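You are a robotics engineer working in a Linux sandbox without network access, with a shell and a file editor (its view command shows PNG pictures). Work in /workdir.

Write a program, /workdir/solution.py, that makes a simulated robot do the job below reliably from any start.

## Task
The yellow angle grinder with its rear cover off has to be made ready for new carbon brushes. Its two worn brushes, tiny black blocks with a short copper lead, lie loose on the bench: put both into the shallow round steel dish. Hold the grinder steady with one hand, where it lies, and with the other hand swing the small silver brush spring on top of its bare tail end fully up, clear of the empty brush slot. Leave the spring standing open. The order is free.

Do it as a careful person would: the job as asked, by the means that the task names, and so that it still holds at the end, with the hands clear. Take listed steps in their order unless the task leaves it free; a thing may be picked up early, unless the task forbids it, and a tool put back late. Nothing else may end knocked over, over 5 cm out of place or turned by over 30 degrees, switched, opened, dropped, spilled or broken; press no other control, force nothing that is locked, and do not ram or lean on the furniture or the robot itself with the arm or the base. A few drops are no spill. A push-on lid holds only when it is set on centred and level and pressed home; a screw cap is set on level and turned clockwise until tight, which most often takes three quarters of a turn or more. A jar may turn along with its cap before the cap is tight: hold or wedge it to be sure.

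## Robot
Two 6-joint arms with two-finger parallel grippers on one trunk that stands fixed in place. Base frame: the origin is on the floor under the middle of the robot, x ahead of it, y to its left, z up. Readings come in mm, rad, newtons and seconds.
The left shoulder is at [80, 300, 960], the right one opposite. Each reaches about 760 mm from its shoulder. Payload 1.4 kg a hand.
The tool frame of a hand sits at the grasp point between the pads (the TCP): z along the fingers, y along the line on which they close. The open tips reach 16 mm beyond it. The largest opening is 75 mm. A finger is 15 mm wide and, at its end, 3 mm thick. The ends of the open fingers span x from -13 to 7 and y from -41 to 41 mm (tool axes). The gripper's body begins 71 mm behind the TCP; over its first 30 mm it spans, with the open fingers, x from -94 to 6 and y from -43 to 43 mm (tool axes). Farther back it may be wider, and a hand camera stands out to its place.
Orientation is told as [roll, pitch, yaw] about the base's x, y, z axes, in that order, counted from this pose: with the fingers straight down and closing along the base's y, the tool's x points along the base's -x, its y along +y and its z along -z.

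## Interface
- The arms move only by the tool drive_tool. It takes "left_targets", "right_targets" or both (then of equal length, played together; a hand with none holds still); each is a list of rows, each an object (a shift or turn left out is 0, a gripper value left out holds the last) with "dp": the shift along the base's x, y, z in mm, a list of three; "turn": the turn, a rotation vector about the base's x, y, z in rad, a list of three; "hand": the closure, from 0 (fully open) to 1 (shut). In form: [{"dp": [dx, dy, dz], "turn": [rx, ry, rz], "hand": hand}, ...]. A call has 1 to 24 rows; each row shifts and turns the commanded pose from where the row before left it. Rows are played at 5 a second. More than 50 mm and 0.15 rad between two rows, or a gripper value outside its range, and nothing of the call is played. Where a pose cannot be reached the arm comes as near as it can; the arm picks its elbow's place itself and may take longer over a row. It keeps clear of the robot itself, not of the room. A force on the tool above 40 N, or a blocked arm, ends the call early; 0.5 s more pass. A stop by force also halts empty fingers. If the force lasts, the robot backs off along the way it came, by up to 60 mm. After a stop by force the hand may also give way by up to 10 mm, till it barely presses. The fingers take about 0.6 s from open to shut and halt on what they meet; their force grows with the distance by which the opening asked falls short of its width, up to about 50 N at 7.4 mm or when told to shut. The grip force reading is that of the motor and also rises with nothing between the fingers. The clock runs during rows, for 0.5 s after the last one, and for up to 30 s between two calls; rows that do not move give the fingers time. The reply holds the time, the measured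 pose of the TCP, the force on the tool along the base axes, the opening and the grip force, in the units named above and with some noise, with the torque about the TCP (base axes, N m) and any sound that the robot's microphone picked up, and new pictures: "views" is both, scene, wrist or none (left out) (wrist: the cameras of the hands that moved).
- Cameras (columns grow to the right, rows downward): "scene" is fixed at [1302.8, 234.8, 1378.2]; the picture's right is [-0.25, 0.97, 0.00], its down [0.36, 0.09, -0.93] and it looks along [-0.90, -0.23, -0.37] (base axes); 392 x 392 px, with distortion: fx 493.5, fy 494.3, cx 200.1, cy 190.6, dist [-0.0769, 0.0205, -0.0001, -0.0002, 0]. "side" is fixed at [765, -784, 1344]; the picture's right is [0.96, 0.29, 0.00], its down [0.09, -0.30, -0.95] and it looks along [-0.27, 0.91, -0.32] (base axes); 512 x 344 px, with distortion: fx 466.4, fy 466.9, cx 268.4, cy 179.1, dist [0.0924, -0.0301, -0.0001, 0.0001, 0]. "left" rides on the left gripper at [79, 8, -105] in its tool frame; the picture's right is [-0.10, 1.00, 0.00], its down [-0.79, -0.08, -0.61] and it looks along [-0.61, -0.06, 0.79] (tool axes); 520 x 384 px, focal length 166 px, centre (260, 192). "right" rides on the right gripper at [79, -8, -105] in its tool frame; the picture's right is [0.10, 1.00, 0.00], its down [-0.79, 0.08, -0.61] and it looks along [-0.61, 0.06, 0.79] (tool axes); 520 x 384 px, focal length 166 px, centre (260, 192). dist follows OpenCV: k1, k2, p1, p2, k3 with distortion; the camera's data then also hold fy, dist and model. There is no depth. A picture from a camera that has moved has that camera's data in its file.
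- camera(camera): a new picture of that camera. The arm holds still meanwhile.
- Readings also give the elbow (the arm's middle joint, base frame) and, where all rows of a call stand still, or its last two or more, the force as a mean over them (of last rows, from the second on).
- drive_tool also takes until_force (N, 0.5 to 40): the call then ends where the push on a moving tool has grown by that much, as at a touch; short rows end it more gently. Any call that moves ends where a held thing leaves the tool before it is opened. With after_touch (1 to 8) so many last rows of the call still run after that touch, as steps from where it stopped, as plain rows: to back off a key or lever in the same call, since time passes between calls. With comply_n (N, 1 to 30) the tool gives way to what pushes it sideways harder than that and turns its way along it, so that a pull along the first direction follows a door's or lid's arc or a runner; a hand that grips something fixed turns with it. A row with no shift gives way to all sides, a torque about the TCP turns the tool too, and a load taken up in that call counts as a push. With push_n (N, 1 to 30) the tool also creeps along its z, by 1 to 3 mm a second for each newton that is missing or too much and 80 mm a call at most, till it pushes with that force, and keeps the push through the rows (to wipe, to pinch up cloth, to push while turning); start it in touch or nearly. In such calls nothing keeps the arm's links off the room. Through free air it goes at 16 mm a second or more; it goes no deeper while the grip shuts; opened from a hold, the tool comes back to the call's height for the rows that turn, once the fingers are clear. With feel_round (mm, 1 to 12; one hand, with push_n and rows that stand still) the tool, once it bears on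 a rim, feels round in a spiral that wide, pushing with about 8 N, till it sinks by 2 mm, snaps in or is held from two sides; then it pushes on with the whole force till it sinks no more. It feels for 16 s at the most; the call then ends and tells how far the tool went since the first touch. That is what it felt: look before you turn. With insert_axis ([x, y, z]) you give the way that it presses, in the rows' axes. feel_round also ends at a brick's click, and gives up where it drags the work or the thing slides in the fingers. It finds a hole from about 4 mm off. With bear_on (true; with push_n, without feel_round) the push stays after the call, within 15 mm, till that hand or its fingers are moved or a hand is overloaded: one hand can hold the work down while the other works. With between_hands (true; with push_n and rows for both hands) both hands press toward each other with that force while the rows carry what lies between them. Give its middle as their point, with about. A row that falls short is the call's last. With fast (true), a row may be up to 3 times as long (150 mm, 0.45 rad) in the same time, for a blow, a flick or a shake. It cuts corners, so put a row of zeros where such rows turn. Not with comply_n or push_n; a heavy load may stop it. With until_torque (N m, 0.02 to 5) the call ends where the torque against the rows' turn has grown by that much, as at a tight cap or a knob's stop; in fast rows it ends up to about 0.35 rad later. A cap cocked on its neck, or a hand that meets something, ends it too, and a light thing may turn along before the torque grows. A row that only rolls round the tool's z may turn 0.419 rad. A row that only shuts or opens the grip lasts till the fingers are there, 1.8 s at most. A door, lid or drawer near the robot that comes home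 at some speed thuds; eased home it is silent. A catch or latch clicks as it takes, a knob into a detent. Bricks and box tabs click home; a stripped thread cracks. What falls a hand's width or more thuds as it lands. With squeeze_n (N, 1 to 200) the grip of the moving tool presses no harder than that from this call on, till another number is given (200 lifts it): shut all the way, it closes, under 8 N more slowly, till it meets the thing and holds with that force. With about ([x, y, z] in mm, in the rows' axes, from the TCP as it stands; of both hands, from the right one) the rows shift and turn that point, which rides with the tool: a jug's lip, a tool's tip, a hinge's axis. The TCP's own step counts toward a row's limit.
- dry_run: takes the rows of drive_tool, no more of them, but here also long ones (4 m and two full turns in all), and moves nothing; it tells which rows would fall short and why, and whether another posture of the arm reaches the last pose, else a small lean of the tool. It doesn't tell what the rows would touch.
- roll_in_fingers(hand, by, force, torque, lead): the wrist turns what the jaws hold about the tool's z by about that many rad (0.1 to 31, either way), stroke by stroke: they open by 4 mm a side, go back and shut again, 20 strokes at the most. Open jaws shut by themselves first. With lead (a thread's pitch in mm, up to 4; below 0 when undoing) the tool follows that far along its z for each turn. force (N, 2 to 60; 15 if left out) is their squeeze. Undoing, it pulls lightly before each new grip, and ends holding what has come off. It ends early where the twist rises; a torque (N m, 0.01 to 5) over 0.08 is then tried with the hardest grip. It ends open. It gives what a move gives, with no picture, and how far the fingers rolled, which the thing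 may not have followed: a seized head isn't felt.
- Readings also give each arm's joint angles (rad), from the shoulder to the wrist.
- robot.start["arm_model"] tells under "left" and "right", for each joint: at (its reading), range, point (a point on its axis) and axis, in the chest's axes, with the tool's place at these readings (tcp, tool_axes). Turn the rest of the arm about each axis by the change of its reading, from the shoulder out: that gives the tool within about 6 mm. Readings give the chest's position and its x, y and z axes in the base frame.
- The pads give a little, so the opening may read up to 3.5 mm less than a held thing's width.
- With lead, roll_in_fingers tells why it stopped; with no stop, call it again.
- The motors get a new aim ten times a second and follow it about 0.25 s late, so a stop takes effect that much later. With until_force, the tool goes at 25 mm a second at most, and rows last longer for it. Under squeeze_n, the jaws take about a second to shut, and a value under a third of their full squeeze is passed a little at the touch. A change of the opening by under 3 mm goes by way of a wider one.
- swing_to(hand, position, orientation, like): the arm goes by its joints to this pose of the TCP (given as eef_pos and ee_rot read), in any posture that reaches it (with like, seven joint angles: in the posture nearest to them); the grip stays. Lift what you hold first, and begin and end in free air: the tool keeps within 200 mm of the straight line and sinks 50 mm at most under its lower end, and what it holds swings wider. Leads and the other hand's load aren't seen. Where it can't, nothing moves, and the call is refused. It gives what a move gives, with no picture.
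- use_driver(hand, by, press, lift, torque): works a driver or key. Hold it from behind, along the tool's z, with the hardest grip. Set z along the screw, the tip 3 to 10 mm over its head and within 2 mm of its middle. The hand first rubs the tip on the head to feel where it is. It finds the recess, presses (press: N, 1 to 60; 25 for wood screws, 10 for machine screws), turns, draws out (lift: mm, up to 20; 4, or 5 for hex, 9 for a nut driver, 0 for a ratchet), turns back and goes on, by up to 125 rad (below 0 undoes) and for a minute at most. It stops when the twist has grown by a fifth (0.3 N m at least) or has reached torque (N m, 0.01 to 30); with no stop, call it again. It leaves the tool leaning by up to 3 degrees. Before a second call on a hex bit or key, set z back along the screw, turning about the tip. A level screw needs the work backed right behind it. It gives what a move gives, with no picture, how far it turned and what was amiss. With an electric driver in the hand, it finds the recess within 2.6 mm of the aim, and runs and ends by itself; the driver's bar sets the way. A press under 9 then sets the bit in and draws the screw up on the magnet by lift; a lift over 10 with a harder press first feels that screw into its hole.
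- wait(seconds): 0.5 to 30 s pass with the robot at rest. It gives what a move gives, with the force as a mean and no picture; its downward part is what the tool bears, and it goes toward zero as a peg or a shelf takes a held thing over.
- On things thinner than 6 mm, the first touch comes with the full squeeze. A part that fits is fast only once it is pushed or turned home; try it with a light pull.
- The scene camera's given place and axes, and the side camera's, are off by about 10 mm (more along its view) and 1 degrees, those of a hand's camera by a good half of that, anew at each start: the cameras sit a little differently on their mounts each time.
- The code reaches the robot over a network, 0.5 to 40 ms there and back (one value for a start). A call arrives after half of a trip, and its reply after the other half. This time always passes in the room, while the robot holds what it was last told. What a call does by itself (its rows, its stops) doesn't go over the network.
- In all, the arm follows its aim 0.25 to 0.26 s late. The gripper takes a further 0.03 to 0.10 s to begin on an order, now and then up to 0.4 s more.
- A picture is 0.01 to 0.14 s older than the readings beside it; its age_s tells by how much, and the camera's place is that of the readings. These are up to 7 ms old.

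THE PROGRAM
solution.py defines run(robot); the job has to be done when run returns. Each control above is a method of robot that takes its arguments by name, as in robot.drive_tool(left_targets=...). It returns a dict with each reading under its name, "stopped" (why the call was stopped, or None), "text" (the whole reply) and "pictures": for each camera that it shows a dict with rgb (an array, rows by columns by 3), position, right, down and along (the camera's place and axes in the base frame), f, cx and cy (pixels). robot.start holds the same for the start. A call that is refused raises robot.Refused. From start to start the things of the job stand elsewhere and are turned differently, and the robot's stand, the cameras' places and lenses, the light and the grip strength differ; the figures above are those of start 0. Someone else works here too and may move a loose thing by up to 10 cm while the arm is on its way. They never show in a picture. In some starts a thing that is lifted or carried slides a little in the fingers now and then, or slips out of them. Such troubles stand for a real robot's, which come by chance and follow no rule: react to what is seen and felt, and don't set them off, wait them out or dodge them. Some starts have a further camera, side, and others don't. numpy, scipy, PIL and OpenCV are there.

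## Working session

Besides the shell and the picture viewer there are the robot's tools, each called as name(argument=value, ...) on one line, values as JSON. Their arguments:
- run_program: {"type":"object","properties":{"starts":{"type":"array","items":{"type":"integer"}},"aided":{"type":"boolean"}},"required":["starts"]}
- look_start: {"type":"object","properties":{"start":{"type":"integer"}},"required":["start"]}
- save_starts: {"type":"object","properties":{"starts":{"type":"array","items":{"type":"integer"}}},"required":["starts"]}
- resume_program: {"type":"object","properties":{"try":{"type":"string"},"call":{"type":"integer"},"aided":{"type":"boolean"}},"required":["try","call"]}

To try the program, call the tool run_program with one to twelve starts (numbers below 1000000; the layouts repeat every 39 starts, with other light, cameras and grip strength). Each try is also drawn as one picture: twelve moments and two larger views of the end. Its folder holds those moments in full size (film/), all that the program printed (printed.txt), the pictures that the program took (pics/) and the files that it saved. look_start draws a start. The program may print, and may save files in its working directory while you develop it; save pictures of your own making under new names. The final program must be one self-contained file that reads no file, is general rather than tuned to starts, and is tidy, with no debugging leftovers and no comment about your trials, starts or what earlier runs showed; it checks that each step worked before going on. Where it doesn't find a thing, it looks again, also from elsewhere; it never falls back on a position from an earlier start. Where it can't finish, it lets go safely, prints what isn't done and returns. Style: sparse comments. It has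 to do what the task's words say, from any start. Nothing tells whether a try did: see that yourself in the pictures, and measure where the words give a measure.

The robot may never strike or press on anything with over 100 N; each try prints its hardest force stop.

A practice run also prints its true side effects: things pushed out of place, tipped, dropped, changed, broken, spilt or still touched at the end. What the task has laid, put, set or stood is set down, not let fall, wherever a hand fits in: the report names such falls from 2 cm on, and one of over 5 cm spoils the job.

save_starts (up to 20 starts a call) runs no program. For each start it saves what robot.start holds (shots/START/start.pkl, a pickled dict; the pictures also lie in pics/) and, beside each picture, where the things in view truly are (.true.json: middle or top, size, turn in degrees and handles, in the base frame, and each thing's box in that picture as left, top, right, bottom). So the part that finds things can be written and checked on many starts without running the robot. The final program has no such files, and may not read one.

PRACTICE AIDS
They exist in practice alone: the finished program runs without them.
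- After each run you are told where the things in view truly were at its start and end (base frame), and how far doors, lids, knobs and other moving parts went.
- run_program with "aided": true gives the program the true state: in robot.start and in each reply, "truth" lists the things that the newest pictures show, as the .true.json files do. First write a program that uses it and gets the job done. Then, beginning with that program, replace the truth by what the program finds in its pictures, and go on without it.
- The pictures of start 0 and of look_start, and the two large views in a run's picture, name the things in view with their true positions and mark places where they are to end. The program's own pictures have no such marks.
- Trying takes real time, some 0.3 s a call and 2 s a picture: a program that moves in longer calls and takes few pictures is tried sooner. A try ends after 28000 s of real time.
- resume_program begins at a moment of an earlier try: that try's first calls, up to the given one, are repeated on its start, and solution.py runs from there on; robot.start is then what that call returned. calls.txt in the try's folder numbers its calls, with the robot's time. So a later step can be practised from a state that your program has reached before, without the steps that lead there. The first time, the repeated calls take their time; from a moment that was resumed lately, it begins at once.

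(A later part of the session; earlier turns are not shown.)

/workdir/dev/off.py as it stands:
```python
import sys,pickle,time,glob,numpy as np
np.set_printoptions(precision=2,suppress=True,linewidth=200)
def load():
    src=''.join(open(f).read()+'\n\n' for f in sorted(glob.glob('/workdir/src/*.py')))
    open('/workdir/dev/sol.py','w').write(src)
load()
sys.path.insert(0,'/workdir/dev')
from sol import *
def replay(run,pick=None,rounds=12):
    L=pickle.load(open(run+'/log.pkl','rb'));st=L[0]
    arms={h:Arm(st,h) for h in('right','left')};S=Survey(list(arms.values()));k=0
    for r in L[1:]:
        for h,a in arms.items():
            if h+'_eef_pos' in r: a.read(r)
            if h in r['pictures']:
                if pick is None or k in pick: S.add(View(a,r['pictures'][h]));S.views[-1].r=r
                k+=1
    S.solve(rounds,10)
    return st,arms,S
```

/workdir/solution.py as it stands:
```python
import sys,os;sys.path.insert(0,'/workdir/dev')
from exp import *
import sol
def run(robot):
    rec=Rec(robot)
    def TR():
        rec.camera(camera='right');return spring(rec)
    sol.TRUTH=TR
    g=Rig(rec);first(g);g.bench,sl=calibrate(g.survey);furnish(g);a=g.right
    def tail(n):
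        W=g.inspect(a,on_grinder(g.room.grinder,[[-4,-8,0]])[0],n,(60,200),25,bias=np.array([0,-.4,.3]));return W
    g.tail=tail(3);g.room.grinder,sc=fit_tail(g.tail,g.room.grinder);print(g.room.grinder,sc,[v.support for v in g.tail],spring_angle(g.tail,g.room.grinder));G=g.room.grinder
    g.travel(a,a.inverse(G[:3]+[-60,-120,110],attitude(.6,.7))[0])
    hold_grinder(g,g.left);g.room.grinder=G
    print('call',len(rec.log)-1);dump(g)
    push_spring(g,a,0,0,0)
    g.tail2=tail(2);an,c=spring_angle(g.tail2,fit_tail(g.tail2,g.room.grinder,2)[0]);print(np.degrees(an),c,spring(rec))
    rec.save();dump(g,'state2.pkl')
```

run_program(starts=[1,10,13], aided=true)

```text
start 1: the program ran to its end; ended at 181 s after 123 calls; force stops 0; side effects: grinder is still touched; picture: runs/020_start1/film.png
truly, at the start (base frame, mm): worn carbon brush middle [660.0, -75.0, 927.0], turned 63.0 degrees; steel parts dish middle [665.0, 30.0, 941.0], turned -90.0 degrees; used carbon brush middle [650.0, -126.0, 927.0], turned -90.0 degrees; angle grinder middle [531.0, 132.0, 959.0], turned 0.0 degrees; solder spool middle [509.0, 392.0, 938.0], turned -90.0 degrees; rear cover middle [530.0, -291.0, 950.0], turned 1.0 degrees; worn grinding disc middle [530.0, 248.0, 938.0], turned -90.0 degrees; disc guard middle [540.0, 219.0, 940.0], turned to -0.0 degrees (shut -40.0, open 40.0); spindle lock button middle [520.0, 207.0, 1002.0], slid to -0.0 (shut 0.0, open 4.0); cross-head screwdriver middle [519.0, -113.0, 928.0], turned -66.0 degrees; tape lock slider middle [599.0, 384.0, 937.0], slid to 0.0 (shut 0.0, open 6.0); grinder switch middle [565.0, 121.0, 963.0], slid to -0.0 (shut 0.0, open 12.0); grinder cord middle [629.0, -381.0, 929.0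]; tape measure middle [635.0, 381.0, 937.0], turned -87.0 degrees; side handle middle [464.0, 610.0, 941.0], turned 172.0 degrees; soldering gun middle [587.0, 607.0, 936.0], turned -103.0 degrees
truly, at the end (base frame, mm): worn carbon brush middle [660.0, -75.0, 927.0], turned 63.0 degrees; steel parts dish middle [665.0, 30.0, 941.0], turned -90.0 degrees; used carbon brush middle [650.0, -126.0, 927.0], turned -90.0 degrees; angle grinder middle [531.0, 132.0, 959.0], turned 1.0 degrees; upper brush spring middle [543.0, 61.0, 973.0], turned to 80.0 degrees (shut 0.0, open 80.0); guard clamp lever middle [508.0, 271.0, 955.0], turned to -0.0 degrees (shut 0.0, open 70.0); worn grinding disc middle [529.0, 247.0, 938.0], turned -89.0 degrees; spindle lock button middle [519.0, 207.0, 1002.0], slid to -0.0 (shut 0.0, open 4.0); disc guard middle [539.0, 219.0, 940.0], turned to -0.0 degrees (shut -40.0, open 40.0); grinder switch middle [566.0, 121.0, 963.0], slid to -0.0 (shut 0.0, open 12.0); solder spool middle [509.0, 392.0, 938.0], turned -90.0 degrees; tape measure middle [635.0, 381.0, 937.0], turned -87.0 degrees; blue lead middle [690.0, 266.0, 921.0], turned -76.0 degrees; cross-head screwdriver middle [519.0, -112.0, 928.0], turned -67.0 degrees; spare switch middle [695.0, 340.0, 927.0], turned -80.0 degrees; grinder plug middle [740.0, -159.0, 933.0], turned -70.0 degrees
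truly, parts that move: disc guard turns from -40 (shut) to 40 (open) degrees: -0 at the start, -0 to -0 on the way, -0 at the end; spindle lock button slides from 0 (shut) to 4 (open) mm: -0 at the start, -0 to -0 on the way, -0 at the end; tape lock slider slides from 0 (shut) to 6 (open) mm: 0 at the start, 0 to 0 on the way, 0 at the end; grinder switch slides from 0 (shut) to 12 (open) mm: -0 at the start, -0 to -0 on the way, -0 at the end; guard clamp lever turns from 0 (shut) to 70 (open) degrees: -0 at the start, -0 to -0 on the way, -0 at the end; tape hook slides from 0 (shut) to 48 (open) mm: -0 at the start, -0 to -0 on the way, -0 at the end; brush box flap turns from 0 (shut) to 130 (open) degrees: -0 at the start, -0 to -0 on the way, -0 at the end; spare switch rocker turns from -10 (shut) to 10 (open) degrees: -10 at the start, -10 to -10 on the way, -10 at the end
dish [668.    36.   959.88] 0.7034091962597653 grinder [542.58  72.93 973.6    0.02] 0.5465917041872236
[540.64  71.68 973.46   0.02] 0.9362286612483436 [45, 48, 165] (np.float64(0.12217304763960307), np.float32(0.30639657))
body [545.71  74.67 973.19   0.08] 0.5520939601045044 [159, 204, 190]
hold 0.4 -0.20999999999999963 0.12188932191004875 24.740263537671893
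0.4257752409728161
[-0.29  2.98  1.88] [2.4 1.7 1.6]
1.006540402050228
[ 1.82  1.05 -0.38] [1.4 0.3 2.1] 55.5 17.1 None
call 63
push 0.2 0.5000000000000001 1.0 57.18558242754587
sight [-0.86  0.28  0.    0.  ] 0.9272875423827963
touch [-2.24 19.87  6.  ] [5.  3.7 5.3]
start 0.4211957540458845 0.6985723122898878 [ -9.88 -10.39   0.58]
-9.9,-10.4,0.6:0.0 -9.1,-9.3,1.0:0.0 -9.1,-9.2,0.8:0.0 -9.0,-9.3,1.1:0.0 -8.8,-9.4,0.8:0.0 -6.9,-9.0,1.4:0.0 -6.4,-9.0,1.4:0.0 -5.0,-9.0,0.9:2.6 -4.9,-9.1,0.9:2.6 -4.7,-9.1,0.8:2.7 -4.6,-9.1,0.8:2.8 -3.2,-10.9,0.8:9.1 -2.4,-10.9,0.8:14.2 1.6,-10.6,1.4:37.6 3.9,-9.3,2.5:52.7 4.8,-9.2,2.8:59.6 5.5,-9.3,1.0:69.3 6.1,-9.6,0.8:80.0 8.2,-10.9,1.1:80.0 79.0 0.600578 80.0

start 10: the program ran to its end; ended at 173 s after 103 calls; force stops 0; side effects: grinder is still touched; picture: runs/020_start10/film.png
truly, at the start (base frame, mm): worn carbon brush middle [546.0, -50.0, 927.0], turned -85.0 degrees; steel parts dish middle [534.0, 73.0, 941.0], turned 91.0 degrees; used carbon brush middle [500.0, -76.0, 927.0], turned -90.0 degrees; angle grinder middle [381.0, 182.0, 959.0], turned 0.0 degrees; spindle lock button middle [370.0, 257.0, 1002.0], slid to -0.0 (shut 0.0, open 4.0); guard clamp lever middle [359.0, 321.0, 955.0], turned to -0.0 degrees (shut 0.0, open 70.0); worn grinding disc middle [380.0, 298.0, 938.0], turned -90.0 degrees; disc guard middle [390.0, 269.0, 940.0], turned to -0.0 degrees (shut -40.0, open 40.0); solder spool middle [359.0, 442.0, 938.0], turned -90.0 degrees; grinder switch middle [415.0, 171.0, 963.0], slid to -0.0 (shut 0.0, open 12.0); tape measure middle [485.0, 431.0, 937.0], turned -87.0 degrees; blue lead middle [540.0, 316.0, 921.0], turned -76.0 degrees; spare switch middle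 [545.0, 390.0, 927.0], turned -80.0 degrees; rear cover middle [380.0, -241.0, 950.0], turned 1.0 degrees; steel rod middle [503.0, -457.0, 923.0], turned -96.0 degrees; grinder cord middle [479.0, -331.0, 929.0]
truly, at the end (base frame, mm): worn carbon brush middle [546.0, -50.0, 927.0], turned -85.0 degrees; steel parts dish middle [534.0, 73.0, 941.0], turned 91.0 degrees; used carbon brush middle [500.0, -76.0, 927.0], turned -90.0 degrees; angle grinder middle [381.0, 182.0, 959.0], turned 0.0 degrees; upper brush spring middle [392.0, 111.0, 973.0], turned to 80.0 degrees (shut 0.0, open 80.0); grinder switch middle [415.0, 171.0, 963.0], slid to -0.0 (shut 0.0, open 12.0); worn grinding disc middle [380.0, 298.0, 938.0], turned -90.0 degrees; spindle lock button middle [370.0, 257.0, 1002.0], slid to -0.0 (shut 0.0, open 4.0); disc guard middle [390.0, 269.0, 940.0], turned to -0.0 degrees (shut -40.0, open 40.0); solder spool middle [359.0, 442.0, 938.0], turned -90.0 degrees; blue lead middle [540.0, 316.0, 921.0], turned -76.0 degrees; tape measure middle [485.0, 431.0, 937.0], turned -87.0 degrees; brush box flap middle [600.0, 225.0, 936.0], turned to -0.0 degrees (shut 0.0, open 130.0); carbon brush box middle [600.0, 225.0, 928.0], turned -76.0 degrees; spare switch middle [545.0, 390.0, 927.0], turned -80.0 degrees; flat screwdriver middle [642.0, 333.0, 930.0], turned 110.0 degrees
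truly, parts that move: spindle lock button slides from 0 (shut) to 4 (open) mm: -0 at the start, -0 to -0 on the way, -0 at the end; guard clamp lever turns from 0 (shut) to 70 (open) degrees: -0 at the start, -0 to -0 on the way, -0 at the end; disc guard turns from -40 (shut) to 40 (open) degrees: -0 at the start, -0 to -0 on the way, -0 at the end; grinder switch slides from 0 (shut) to 12 (open) mm: -0 at the start, -0 to -0 on the way, -0 at the end; brush box flap turns from 0 (shut) to 130 (open) degrees: -0 at the start, -0 to -0 on the way, -0 at the end; upper brush spring turns from 0 (shut) to 80 (open) degrees: 0 at the start, 0 to 80 on the way, 80 at the end; tape lock slider slides from 0 (shut) to 6 (open) mm: 0 at the start, 0 to 0 on the way, 0 at the end; combination pliers handle turns from 0 (shut) to 32 (open) degrees: 0 at the start, 0 to 0 on the way, 0 at the end
dish [522.    86.   961.56] 0.832926993455294 grinder [376.12 128.67 974.47   0.06] 0.45892422973423197
[374.12 124.9  974.87   0.06] 0.8539989369032787 [62, 15, 53] (np.float64(0.15707963267948966), np.float32(0.6344745))
body [374.26 128.35 973.97   0.04] 0.5527268189082905 [196, 209, 100]
hold 0.4 -0.02999999999999947 0.0993053618696842 24.939472021334865
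0.6955359062830463
[-0.35  3.47 -2.05] [4.1 2.  0.5]
1.7910446662749266
[-0.65 -0.4  -1.59] [-0.9  0.8 -1. ] 54.4 17.3 None
call 56
push 0.39999999999999997 0.20000000000000004 1.0 67.09860469019105
sight [-0.57  0.96  0.    0.  ] 0.8723335290551127
touch [-6.11 15.26  7.7 ] [3.5 1.8 6.1]
start 0.028137063113085725 0.7718223206454615 [-8.92 -9.92 -0.63]
-8.9,-9.9,-0.6:0.0 -8.2,-10.8,-0.6:0.0 -7.5,-10.1,-0.4:0.0 -7.0,-10.5,-0.3:0.0 -4.6,-10.1,0.7:1.4 -4.5,-10.1,0.6:1.4 -4.3,-10.3,0.6:1.6 -4.0,-10.3,-0.6:3.0 -4.0,-10.4,-0.7:3.1 -3.4,-10.3,-0.5:5.9 -3.4,-10.3,-0.6:6.1 -1.6,-11.0,-0.7:16.2 -0.9,-11.6,-0.5:21.8 3.1,-10.6,0.2:48.8 6.8,-8.2,1.6:80.0 7.9,-8.4,1.5:80.0 78.0 0.88357735 80.0

start 13: the program ran to its end; ended at 180 s after 120 calls; force stops 0; side effects: grinder is still touched; picture: runs/020_start13/film.png
truly, at the start (base frame, mm): worn carbon brush middle [709.0, -41.0, 927.0], turned 149.0 degrees; steel parts dish middle [715.0, 80.0, 941.0], turned -90.0 degrees; used carbon brush middle [700.0, -76.0, 927.0], turned -90.0 degrees; angle grinder middle [581.0, 182.0, 959.0], turned 0.0 degrees; worn grinding disc middle [580.0, 298.0, 938.0], turned -90.0 degrees; disc guard middle [590.0, 269.0, 940.0], turned to -0.0 degrees (shut -40.0, open 40.0); rear cover middle [580.0, -241.0, 950.0], turned 1.0 degrees; spindle lock button middle [570.0, 257.0, 1002.0], slid to -0.0 (shut 0.0, open 4.0); solder spool middle [559.0, 442.0, 938.0], turned -90.0 degrees; grinder switch middle [615.0, 171.0, 963.0], slid to -0.0 (shut 0.0, open 12.0); cross-head screwdriver middle [569.0, -63.0, 928.0], turned -66.0 degrees; grinder cord middle [679.0, -331.0, 929.0]; tape lock slider middle [649.0, 434.0, 937.0], slid to 0.0 (shut 0.0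, open 6.0); tape hook middle [653.0, 448.0, 937.0], slid to -0.0 (shut 0.0, open 48.0); tape measure middle [685.0, 431.0, 937.0], turned -87.0 degrees; blue lead middle [740.0, 316.0, 921.0], turned -76.0 degrees
truly, at the end (base frame, mm): worn carbon brush middle [709.0, -41.0, 927.0], turned 149.0 degrees; steel parts dish middle [715.0, 80.0, 941.0], turned -90.0 degrees; used carbon brush middle [700.0, -76.0, 927.0], turned -90.0 degrees; angle grinder middle [586.0, 182.0, 959.0], turned 4.0 degrees; upper brush spring middle [593.0, 109.0, 973.0], turned to 0.3 degrees (shut 0.0, open 80.0); worn grinding disc middle [577.0, 297.0, 938.0], turned -86.0 degrees; spindle lock button middle [571.0, 255.0, 1002.0], slid to -0.0 (shut 0.0, open 4.0); disc guard middle [589.0, 268.0, 940.0], turned to -0.0 degrees (shut -40.0, open 40.0); grinder switch middle [621.0, 172.0, 963.0], slid to -0.0 (shut 0.0, open 12.0); solder spool middle [559.0, 442.0, 938.0], turned -90.0 degrees; tape measure middle [685.0, 431.0, 937.0], turned -87.0 degrees; blue lead middle [740.0, 316.0, 921.0], turned -76.0 degrees; spare switch middle [745.0, 390.0, 927.0], turned -80.0 degrees; brush box flap middle [800.0, 225.0, 936.0], turned to -0.0 degrees (shut 0.0, open 130.0); carbon brush box middle [800.0, 225.0, 928.0], turned -76.0 degrees; flat screwdriver middle [842.0, 333.0, 930.0], turned 110.0 degrees
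truly, parts that move: disc guard turns from -40 (shut) to 40 (open) degrees: -0 at the start, -0 to -0 on the way, -0 at the end; spindle lock button slides from 0 (shut) to 4 (open) mm: -0 at the start, -0 to -0 on the way, -0 at the end; grinder switch slides from 0 (shut) to 12 (open) mm: -0 at the start, -0 to -0 on the way, -0 at the end; tape lock slider slides from 0 (shut) to 6 (open) mm: 0 at the start, 0 to 0 on the way, 0 at the end; tape hook slides from 0 (shut) to 48 (open) mm: -0 at the start, -0 to -0 on the way, -0 at the end; guard clamp lever turns from 0 (shut) to 70 (open) degrees: -0 at the start, -0 to -0 on the way, -0 at the end; brush box flap turns from 0 (shut) to 130 (open) degrees: -0 at the start, -0 to -0 on the way, -0 at the end; upper brush spring turns from 0 (shut) to 80 (open) degrees: 0 at the start, 0 to 0.9 on the way, 0.3 at the end
dish [716.    80.   962.58] 0.5617718822874718 grinder [585.27 118.05 978.61  -0.02] 0.4423549748111368
[590.64 120.14 973.53  -0.02] 0.9258975545292206 [103, 111, 54] (np.float64(0.10471975511965978), np.float32(0.3701477))
body [589.03 120.2  974.95   0.01] 0.5375170216184585 [137, 153, 126]
hold 0.4 -0.3899999999999998 0.10159771207766632 24.24655241295325
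1.3725897003729148
[-0.66  3.21  7.67] [ 0.3 -0.1  1.5]
1.2492722867431703
[-3.13  0.56 -1.82] [-6.3 -0.9 -0.5] 58.4 17.1 None
call 62
push 0.2 0.8000000000000002 1.0 48.745395950546
sight [ 0.05 -2.65  0.    0.  ] 0.8946604988820099
touch [-0.74 21.32  5.74] [4.6 3.1 2.9]
start 0.7542985272593323 0.982776999603601 [-10.16 -10.48   0.59]
-10.2,-10.5,0.6:0.0 -9.9,-10.6,0.5:0.0 -10.0,-10.5,0.6:0.0 -9.6,-10.6,0.6:0.0 -8.9,-10.7,0.5:0.0 -7.6,-10.7,0.6:0.0 -6.3,-10.4,0.5:0.0 -6.2,-10.5,0.7:0.0 -4.4,-9.7,1.2:0.0 -4.2,-9.9,1.1:0.0 -1.6,-9.7,1.3:0.0 -1.5,-9.7,1.1:0.0 -1.4,-9.7,1.1:0.0 0.3,-9.7,1.5:0.0 0.9,-9.7,1.5:0.0 7.2,-6.0,7.8:0.0 9.4,-8.6,5.5:0.9 19.0 0.10677305 0.3
```

```bash
cd /workdir && ls && wc -l src/*.py dev/exp.py solution.py && cat src/a_core.py
```

```text
dev
pics
runs
shots
solution.py
src
start0
  450 src/a_core.py
   91 src/b_room.py
  122 src/c_find.py
  154 src/d_rig.py
   99 src/e_job.py
   72 dev/exp.py
   18 solution.py
 1006 total
"""Put the worn brushes into the dish, then hold the grinder and open its brush spring.

All lengths are in mm and all angles in rad.  The arms' readings are off by
several degrees, so each arm is calibrated against its own camera as it goes.
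"""
import functools

import cv2
import numpy as np
from scipy import ndimage, signal, sparse
from scipy.optimize import least_squares, minimize
from scipy.sparse.csgraph import connected_components
from scipy.spatial.transform import Rotation

UP = np.array([0.0, 0.0, 1.0])
FINGERS_DOWN = np.diag([-1.0, 1.0, -1.0])
MAX_OPENING, PUSH_OPENING, FINGER_SPHERES = 75.0, 26.0, 24
FINGERTIP_OUTLINE = np.array([[-5.5, 0, 14.3], [5.5, 0.3, 15.3], [5.5, 2.5, 15.3], [7.5, 6, -4.7]])

WORKSPACE = (260, -560), (900, 520)
DISH_RADIUS, DISH_HEIGHT = 74.0, 41.0

# The grinder's frame: the origin is the top of the spring's post, y runs toward the gear head.
GRINDER_TILT, POST_HEIGHT = np.radians(8.6), 53.0
GRINDER_AXIS = np.array([-5.0, 0.0, -25.5])
BODY_SECTIONS = np.array([[-60, 17, 28], [-40, 18, 30], [-20, 20, 32], [15, 33, 33], [32, 33, 33],
                          [50, 33, 33], [68, 33, 33], [82, 33, 33], [114, 35, 42]], float)
BODY_END, HEAD_GRIP = 123.0, (-5, 182, -15)
SPRING_SHUT, SPRING_SWING, SPRING_LENGTH, SPRING_LEVEL = np.radians(-118.5), np.radians(80), 10.1, -0.5
BODY_TOP, HOLDER_TOP, TAB_TOP = 7.5, -2.8, 3.3
# Patches on top of the tail: x from and to, y from and to, z, and how much red they show.
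HOLDER_PATCHES = [(-9, 0, -5.8, -5.7, -2.8, 1), (-9, 0, -15.8, -15.7, -2.8, 1), (-9, -8.9, -14.4, -6, -2.8, 1),
                  (-0.5, -0.4, -14.4, -6, -2.8, 1), (-7.15, -2, -13.8, -7, -2.8, 0), (-8.4, -1, -17.8, -17.7, -2.8, 0),
                  (-11, -10.9, -14.4, -6, -2.8, 0), (1.5, 1.6, -14.4, -6, -2.8, 0), (-0.3, 0, 0, 0.1, 0, 1)]
TAIL_PATCHES = HOLDER_PATCHES + [(-18.5, -16, -26, 1, -4.3, 1), (6, 8.5, -22, 1, -4.3, 1), (-20, 10, -27.5, -26, -7, 1),
                                 (-13, 3, -22, -19, -6.8, 0), (-8, -4, -3, 0, -6, 0)]


class Failure(Exception):
    """A step could not be carried out."""


# ---------------------------------------------------------------- geometry

def turn(vector):
    return Rotation.from_rotvec(vector).as_matrix()


def turn_vector(matrix):
    return Rotation.from_matrix(matrix).as_rotvec()


def unit(v):
    return v / np.linalg.norm(v, axis=-1, keepdims=True)


def wrap(angle):
    return (angle + np.pi) % (2 * np.pi) - np.pi


def heading(angle):
    return np.stack([np.cos(angle), np.sin(angle), np.zeros_like(angle)], -1)


def skew(v):
    s = np.zeros(v.shape[:-1] + (3, 3))
    s[..., 0, 1], s[..., 0, 2], s[..., 1, 2] = -v[..., 2], v[..., 1], -v[..., 0]
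    return s - np.swapaxes(s, -1, -2)


def grid(*axes):
    return np.stack(np.meshgrid(*axes, indexing="ij"), -1).reshape(-1, len(axes))


def attitude(azimuth, lean, roll=0.0):
    """Tool axes with the fingers leaning out of the vertical toward the azimuth."""
    angles = np.stack(np.broadcast_arrays(azimuth, -np.asarray(lean), -np.asarray(roll)), -1)
    return Rotation.from_euler("ZYZ", angles).as_matrix() @ FINGERS_DOWN


# -------------------------------------------------------------------- arms

class Arm:
    """Kinematics of one arm, and what has been learnt about its errors."""

    BACKLASH = np.radians([0.13, 0, 0, 0, 0, 0])

    def __init__(self, start, name):
        self.name = name
        model = start["arm_model"][name]
        chest, axes = np.array(start["chest position"]), np.array(start["chest axes"])
        self.joints = [i for i, a in enumerate(model["axis"]) if np.any(a)]
        self.zero = np.array(model["at"])[self.joints]
        self.limits = np.array(model["range"])[self.joints]
        self.points = np.array(model["point"])[self.joints] @ axes + chest
        self.axes = unit(np.array(model["axis"])[self.joints] @ axes)
        self.tcp = np.array(model["tcp"]) @ axes + chest
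        self.tool = turn(turn_vector((np.array(model["tool_axes"]) @ axes).T))
        p, a = self.points, self.axes
        wrist = p[5] + a[5] * ((p[4] - p[5]) @ a[5])
        self.wrist_in_tool = (wrist - self.tcp) @ self.tool
        self.lengths = [np.linalg.norm(v) for v in (p[2] - p[1], p[3] - p[2], wrist - p[3])]
        self.shape_zero = self._shape(self.tcp, self.tool)[0]
        self.signs = np.sign([wrap(self._shape(*self.forward(self.zero + 0.05 * e)[:2])[0]
                                   - self.shape_zero) @ e for e in np.eye(6)])

        self.q, self.play = self.zero, np.zeros(6)
        self.read(start)
        self.play = np.zeros(6)
        picture = start["pictures"][name]
        position, rotation = self.forward(self.q)[:2]
        camera = turn(turn_vector(np.array([picture[k] for k in ("right", "down", "along")]).T))
        self.focal, self.centre = picture["f"], np.array([picture["cx"], picture["cy"]]) - 0.5
        self.picture_shape = picture["rgb"].shape[:2]
        self.lens_nominal = (picture["position"] - position) @ rotation, rotation.T @ camera
        # Joint offsets, sag under gravity, shift and turn of the camera on its mount.
        self.calibration = np.zeros(18)
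        self.aim = self.q.copy()

    def read(self, reply):
        self.position = np.array(reply[self.name + "_eef_pos"])
        self.rotation = Rotation.from_euler("xyz", reply[self.name + "_ee_rot"]).as_matrix() @ FINGERS_DOWN
        self.opening = reply[self.name + "_gripper_width"]
        self.force = np.array(reply[self.name + "_force"])
        q = np.array(reply[self.name + "_joint angles"])[self.joints]
        position, rotation, points, axes = self.forward(q)
        jacobian = np.vstack([np.cross(axes, position - points).T / 0.1, axes.T / 1e-3, np.eye(6) / 1e-3])
        error = np.r_[(self.position - position) / 0.1, turn_vector(self.rotation @ rotation.T) / 1e-3, np.zeros(6)]
        q = q + np.linalg.lstsq(jacobian, error, rcond=None)[0]
        self.q, self.play = q, np.clip(self.play - (q - self.q), -self.BACKLASH, self.BACKLASH)

    def forward(self, q):
        """Tool position and axes, and each joint's point and axis."""
        rotation, shift, points, axes = np.eye(3), np.zeros(3), [], []
        for point, axis, step in zip(self.points, self.axes, turn(self.axes * (q - self.zero)[:, None])):
            points.append(rotation @ point + shift)
            axes.append(rotation @ axis)
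            shift = shift + rotation @ (point - step @ point)
            rotation = rotation @ step
        return rotation @ self.tcp + shift, rotation @ self.tool, np.array(points), np.array(axes)

    def _shape(self, position, rotation):
        """The six geometric angles of the arm for tool poses, and the cosine of the elbow's bend."""
        upper, fore, hand = self.lengths
        wrist = position + rotation @ self.wrist_in_tool - self.points[0]
        azimuth = np.arctan2(wrist[..., 1], wrist[..., 0])
        out, side = heading(azimuth), heading(azimuth + np.pi / 2)
        x, z = rotation[..., 0], rotation[..., 2]
        lean = np.arctan2((z * out).sum(-1), -z[..., 2])
        shoulder = self.points[1] - self.points[0]
        r = np.hypot(wrist[..., 0], wrist[..., 1]) - np.hypot(*shoulder[:2]) - hand * np.sin(lean)
        h = wrist[..., 2] - shoulder[2] + hand * np.cos(lean)
        stretch = (r * r + h * h - upper ** 2 - fore ** 2) / (2 * upper * fore)
        bend = np.arccos(np.clip(stretch, -1, 1))
        rise = np.arctan2(r, h) - np.arctan2(fore * np.sin(bend), upper + fore * np.cos(bend))
        across = unit(np.cross(side, z))
        roll = np.arctan2((x * np.cross(z, across)).sum(-1), (x * across).sum(-1))
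        swing = np.arcsin(np.clip((z * side).sum(-1), -1, 1))
        return np.stack([azimuth, rise, bend, np.pi - lean - rise - bend, swing, roll], -1), stretch

    def inverse(self, position, rotation):
        """Motor angles that truly bring the tool to these poses, and their margin to the arm's limits."""
        shape, stretch = self._shape(position, rotation)
        q = self.zero + self.signs * wrap(shape - self.shape_zero) - self.calibration[:6] - self.play
        if q.ndim == 1:
            q = q - self.calibration[6:12] * self.levers(q)
        margin = np.minimum(q - self.limits[:, 0], self.limits[:, 1] - q).min(-1)
        return q, np.minimum(margin, (0.975 - stretch) * 2)

    def levers(self, q):
        """How strongly the hand's weight loads each joint."""
        position, rotation, points, axes = self.forward(q)
        load = np.cross(position + rotation @ [-45.0, 0.0, -110.0] - points, -UP)
        return (load * axes).sum(1) / [400, 400, 400, 130, 55, 55]

    def true_angles(self, q):
        return q + self.calibration[:6] + self.calibration[6:12] * self.levers(q) + self.play

    def pose(self, q=None):
        return self.forward(self.true_angles(self.q if q is None else q))[:2]

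    def locate(self, point):
        position, rotation = self.pose()
        return position + rotation @ point

    def lens(self):
        """The camera's place and axes in the tool frame."""
        place, axes = self.lens_nominal
        return place + self.calibration[12:15], axes @ turn(self.calibration[15:])

    def free_mask(self, opening):
        """The part of the camera's picture that the hand itself does not hide."""
        mask, (place, axes) = np.full(self.picture_shape, 255, np.uint8), self.lens()
        finger = np.array([[8, -2, 18], [-8, -2, 18], [8, 5, 18], [12, 24, -62], [14, 22, -76], [-92, -4, -66]])
        parts = [grid([-95, 12], [-50, 50], [-88, -62]), grid([-80, -8], [-35, 35], [-150, -85])]
        for part in parts + [(finger + [0, opening / 2, 0]) * [1, side, 1] for side in (-1, 1)]:
            local = (part - place) @ axes
            pixels = local[:, :2] / np.maximum(local[:, 2:], 10) * self.focal + self.centre
            cv2.fillConvexPoly(mask, cv2.convexHull(pixels.round().astype(np.int32)), 0)
        return mask

    def azimuth(self, point):
        d = np.asarray(point) - self.points[0]
        return np.arctan2(d[..., 1], d[..., 0])


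# ------------------------------------------------- pictures and calibration

class View:
    """A picture of a hand camera and the place it was taken from."""

    def __init__(self, arm, picture):
        self.arm, self.rgb, self.f, self.centre = arm, picture["rgb"], arm.focal, arm.centre
        self.q, self.opening, self.levers = arm.q + arm.play, arm.opening, arm.levers(arm.q)
        self.play = np.zeros(6)
        self.place()
        self.free = arm.free_mask(arm.opening)
        self.light = np.log(self.rgb.astype(np.float32).mean(2) + 10)

    def yellow(self):
        red, green, blue = cv2.split(self.rgb.astype(np.float32))
        return np.clip((np.minimum(red, 1.4 * green) - blue) / (red + 25) * 4 - 1.2, 0, 1)

    def place(self):
        """Update the pose; return its derivatives by the joints' play and by the calibration."""
        arm = self.arm
        q = self.q + arm.calibration[:6] + arm.calibration[6:12] * self.levers + self.play
        self.tool_position, self.tool_rotation, points, axes = arm.forward(q)
        place, lens = arm.lens()
        self.position = self.tool_position + self.tool_rotation @ place
        self.rotation = self.tool_rotation @ lens
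        by_joint = np.vstack([np.cross(axes, self.position - points).T, axes.T])
        by_mount = np.zeros((6, 6))
        by_mount[:3, :3], by_mount[3:, 3:] = self.tool_rotation, self.rotation
        return by_joint, np.hstack([by_joint, by_joint * self.levers, by_mount])

    def project(self, points):
        local = (points - self.position) @ self.rotation
        depth = np.maximum(local[..., 2:], 1e-3)
        return local[..., :2] / depth * self.f + self.centre

    def rays(self, pixels):
        plane = (pixels - self.centre) / self.f
        return unit(np.concatenate([plane, np.ones_like(plane[..., :1])], -1) @ self.rotation.T)

    def sample(self, points, image=None):
        """Values of the picture at these points, and whether each point is in sight."""
        pixels = self.project(points).astype(np.float32)
        flat = pixels.reshape(-1, 2)
        padded = np.pad(flat, ((0, -len(flat) % 1024), (0, 0))).reshape(-1, 1024, 2)
        image = self.rgb if image is None else image
        values = cv2.remap(image, padded, None, cv2.INTER_LINEAR, borderMode=cv2.BORDER_REPLICATE)
        seen = cv2.remap(self.free, padded, None, cv2.INTER_LINEAR).ravel()[:len(flat)] == 255
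        values = values.reshape((-1,) + image.shape[2:])[:len(flat)]
        return values.reshape(pixels.shape[:-1] + image.shape[2:]), seen.reshape(pixels.shape[:-1])

    def on_plane(self, image, area, height):
        """The picture as it falls on a level area (rows along x), and where that area is in sight."""
        (x, y), step = area.corner, area.step
        to_room = np.array([[0, step, x], [step, 0, y], [0, 0, height]]) - np.outer(self.position, UP)
        lens = np.array([[self.f, 0, self.centre[0]], [0, self.f, self.centre[1]], [0, 0, 1]])
        warp = lens @ self.rotation.T @ to_room
        values, free = (cv2.warpPerspective(i, warp, area.shape[::-1], flags=cv2.INTER_LINEAR | cv2.WARP_INVERSE_MAP)
                        for i in (image, self.free))
        rows, columns = np.ogrid[:area.shape[0], :area.shape[1]]
        return values, (free == 255) & (warp[2, 0] * columns + warp[2, 1] * rows + warp[2, 2] > 15)


class Area:
    """A grid of cells over the bench."""

    def __init__(self, low, high, step):
        self.corner, self.step = np.array(low[:2], float), step
        self.shape = tuple(int(n) + 1 for n in (np.array(high[:2]) - self.corner) / step)
        self.xy = self.corner + step * np.moveaxis(np.indices(self.shape), 0, -1)

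    def distance(self, point):
        return np.hypot(self.xy[..., 0] - point[0], self.xy[..., 1] - point[1])

    def blur(self, image, size):
        return cv2.GaussianBlur(np.asarray(image, np.float32), (0, 0), size / self.step)


class Survey:
    """Bundle adjustment of features, camera poses and the arms' calibration."""

    PLAY = np.radians([0.07, 0.04, 0.04, 0.06, 0.1, 0.1])
    SPREAD = np.r_[np.radians([1.5, 0.7, 0.7, 3, 2, 2]), np.radians([1e-3, 0.4, 0.3, 0.4, 0.2, 0.1]),
                   5, 5, 5, np.radians([0.6, 0.6, 0.2])]

    def __init__(self, arms):
        self.arms = arms
        self.sift = cv2.SIFT_create(1500, contrastThreshold=0.012, edgeThreshold=8, enable_precise_upscale=True)
        self.mean = np.zeros(18 * len(arms))
        self.information = np.diag(np.tile(self.SPREAD, len(arms)) ** -2.0)
        self.learnt = self.information
        self.restart()

    def restart(self):
        """Forget the features but keep what they told about the arms."""
        self.mean = np.concatenate([arm.calibration for arm in self.arms])
        self.information = self.learnt
        self.views, self.links, self.first = [], [], [0]

    def add(self, view):
        grey = cv2.cvtColor(view.rgb, cv2.COLOR_RGB2GRAY)
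        grey = (255 * (grey / 255.0) ** 0.7).astype(np.uint8)
        keys, words = self.sift.detectAndCompute(grey, cv2.erode(view.free, np.ones((21, 21), np.uint8)))
        view.pixels = np.array([k.pt for k in keys]).reshape(-1, 2)
        view.words = np.sqrt(words / words.sum(1, keepdims=True)) if keys else np.zeros((0, 128))
        gaps = [np.linalg.norm(v.position - view.position) + 150 * np.linalg.norm(v.rotation - view.rotation)
                for v in self.views]
        for i in np.argsort(gaps)[:8]:
            self.links.append(self._match(self.views[i], view) + [self.first[i], self.first[-1]])
        self.views.append(view)
        self.first.append(self.first[-1] + len(view.pixels))

    def sight_fingers(self, arm):
        """Pin the camera on its mount by where the open fingertips show in its pictures."""
        views = [v for v in self.views if v.arm is arm and v.opening > MAX_OPENING - 2]
        bright = np.percentile([v.rgb.mean(2) for v in views], 80, axis=0)
        image = ndimage.gaussian_filter(np.log(np.minimum(bright, np.percentile(bright, 60)) + 10), 0.7)
        view, k = views[0], 18 * self.arms.index(arm) + 12
        shifts = grid(np.arange(-7, 7, 0.1), np.arange(-7, 7, 0.1))
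        for side in (-1, 1):
            outline = (FINGERTIP_OUTLINE + [0, MAX_OPENING / 2, 0]) * [1, side, 1]
            corners = view.project(view.tool_position + outline @ view.tool_rotation.T)
            contrast = np.zeros(len(shifts))
            for a, b in zip(corners, corners[1:]):
                normal = unit((b - a)[::-1] * [1, -1])
                normal *= np.sign(normal @ (a + b - 2 * corners.mean(0)))
                for point in np.linspace(a, b, 9)[1:-1]:
                    outside, inside = (ndimage.map_coordinates(image, (point + n + shifts).T[::-1], order=1)
                                       for n in (normal, -normal))
                    contrast += (outside - inside) / 21
            if contrast.max() < 0.12:
                continue
            place, axes = arm.lens()
            local = (outline[1] - place) @ axes
            by_local = np.c_[np.eye(2), -local[:2] / local[2]] * view.f / local[2]
            jacobian = np.zeros((2, len(self.mean)))
            jacobian[:, k:k + 6] = by_local @ np.hstack([-axes.T, skew(local)])
            self._observe(jacobian, shifts[contrast.argmax()], 0.4)

    def level(self, slope):
        """Use the knowledge that the bench, which shows with this slope, is level."""
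        jacobian = np.zeros((2, len(self.mean)))
        for view in self.views:
            k = 18 * self.arms.index(view.arm)
            jacobian[:, k:k + 18] += view.place()[1][3:5] / len(self.views)
        self._observe(jacobian, np.array([-slope[1], slope[0]]), 0.001)

    def _observe(self, jacobian, error, spread):
        error = error + jacobian @ (np.concatenate([arm.calibration for arm in self.arms]) - self.mean)
        self.information = self.information + jacobian.T @ jacobian / spread ** 2
        self.mean = self.mean + np.linalg.solve(self.information, jacobian.T @ error / spread ** 2)

    @staticmethod
    def _match(a, b):
        none = np.zeros((0, 2), int)
        if min(len(a.words), len(b.words)) < 15:
            return none
        likeness = a.words @ b.words.T
        second, best = np.partition(likeness, -2, axis=1)[:, -2:].T
        j = likeness.argmax(1)
        i = np.nonzero((likeness.argmax(0)[j] == np.arange(len(j))) & (1 - best < 0.62 * (1 - second)) & (best > 0.9))[0]
        j = j[i]
        ra, rb, base = a.rays(a.pixels[i]), b.rays(b.pixels[j]), b.position - a.position
        plausible = np.linalg.norm(ra - rb, axis=1) < 0.15 + np.linalg.norm(base) / 50
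        if np.linalg.norm(base) > 30:
            plausible &= (np.abs((unit(np.cross(base, ra)) * rb).sum(1)) < 0.15) & ((ra - rb) @ unit(base) > -0.15)
        i, j = i[plausible], j[plausible]
        if len(i) < 15:
            return none
        _, good = cv2.findEssentialMat((a.pixels[i] - a.centre) / a.f, (b.pixels[j] - b.centre) / b.f,
                                       np.eye(3), cv2.RANSAC, 0.999, 1 / a.f)
        return none if good is None or good.sum() < 14 else np.c_[i, j][good.ravel() > 0]

    def _tracks(self):
        """For each sighting of a feature: its view, its track and its pixel."""
        links, total = np.vstack(self.links), self.first[-1]
        label = connected_components(sparse.coo_matrix((np.ones(len(links)), links.T), (total, total)), False)[1]
        view = np.repeat(np.arange(len(self.views)), np.diff(self.first))
        keep = np.unique(label * len(self.views) + view, return_index=True)[1]
        keep = keep[np.bincount(label[keep])[label[keep]] >= 2]
        track = np.unique(label[keep], return_inverse=True)[1]
        return view[keep], track, np.vstack([(v.pixels - v.centre) / v.f for v in self.views])[keep]

    def solve(self, rounds=4, doubt=1.5):
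        """Refine everything; doubt is the pixel error still believed in the first round."""
        views, n = self.views, len(self.views)
        if not sum(map(len, self.links)):
            return
        index, track, seen = self._tracks()
        count, focal = track.max() + 1, views[0].f
        anchor = np.unique(track, return_index=True)[1]
        origin = np.array([v.position for v in views])[index[anchor]]
        basis = np.array([v.rotation for v in views])[index[anchor]]
        # Each feature is a direction from its first camera and an inverse depth.
        state = np.c_[seen[anchor], np.full(count, 1e-3)]

        def blocks(jacobian, columns, width):
            return sparse.bsr_matrix((jacobian, columns, np.arange(len(columns) + 1)),
                                     shape=(2 * len(columns), width * jacobian.shape[2])).tocsr()

        for step in range(-3, rounds):
            chain = np.zeros((6 * n, 6 * n + len(self.mean)))
            for i, v in enumerate(views):
                k, rows = 6 * n + 18 * self.arms.index(v.arm), slice(6 * i, 6 * i + 6)
                chain[rows, rows], chain[rows, k:k + 18] = v.place()
            axes = np.array([v.rotation.T for v in views])[index]
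            base = origin[track] - np.array([v.position for v in views])[index]
            by_state = np.concatenate([basis[track][:, :, :2], base[:, :, None]], 2)
            ray = np.einsum("nij,nj->ni", by_state, state[track]) + basis[track][:, :, 2]
            local = np.einsum("nij,nj->ni", axes, ray)
            depth = np.maximum(local[:, 2:], 0.05)
            error = (seen - local[:, :2] / depth) * focal
            size = np.linalg.norm(error, axis=1)
            scale = max(0.6, doubt * 0.7 ** step) * (30 if step == -3 else 1)
            weight = ((local[:, 2] > 0.05) / np.sqrt(1 + (size / scale) ** 2) / 0.4)[:, None]
            by_ray = (axes[:, :2] - local[:, :2, None] / depth[:, None] * axes[:, 2:]) * (weight * focal / depth)[:, None]
            by_point, residual = by_ray @ by_state, (error * weight).ravel()
            normal = np.tile(np.diag([1.0, 1.0, 1e4]), (count, 1, 1))
            np.add.at(normal, track, by_point.transpose(0, 2, 1) @ by_point)
            inverse = sparse.bsr_matrix((np.linalg.inv(normal), np.arange(count), np.arange(count + 1))).tocsr()
            points = blocks(by_point, track, count)
            pull = points.T @ residual
            if step >= 0:
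                cameras = blocks(np.concatenate([-by_ray * state[track, 2, None, None], by_ray @ skew(ray)], 2), index, n)
                mixed = cameras.T @ points
                reduced = (cameras.T @ cameras - mixed @ inverse @ mixed.T).toarray()
                prior = np.diag(np.r_[np.tile(self.PLAY, n) ** -2.0, np.zeros(len(self.mean))])
                prior[6 * n:, 6 * n:] = self.information
                away = np.concatenate([v.play for v in views] + [arm.calibration for arm in self.arms])
                away[6 * n:] -= self.mean
                covariance = np.linalg.inv(chain.T @ reduced @ chain + prior)
                change = covariance @ (chain.T @ (cameras.T @ residual - mixed @ (inverse @ pull)) - prior @ away)
                pull = pull - mixed.T @ (chain @ change)
                for v, d in zip(views, change[:6 * n].reshape(-1, 6)):
                    v.play += d
                for arm, d in zip(self.arms, change[6 * n:].reshape(-1, 18)):
                    arm.calibration += d
            state += (inverse @ pull).reshape(-1, 3)
            state[:, 2] = state[:, 2].clip(-1e-4, 0.04)

        self.learnt = np.linalg.inv(covariance[6 * n:, 6 * n:])
        for i, v in enumerate(views):
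            v.place()
            v.support = int(((index == i) & (size < 1)).sum())
```

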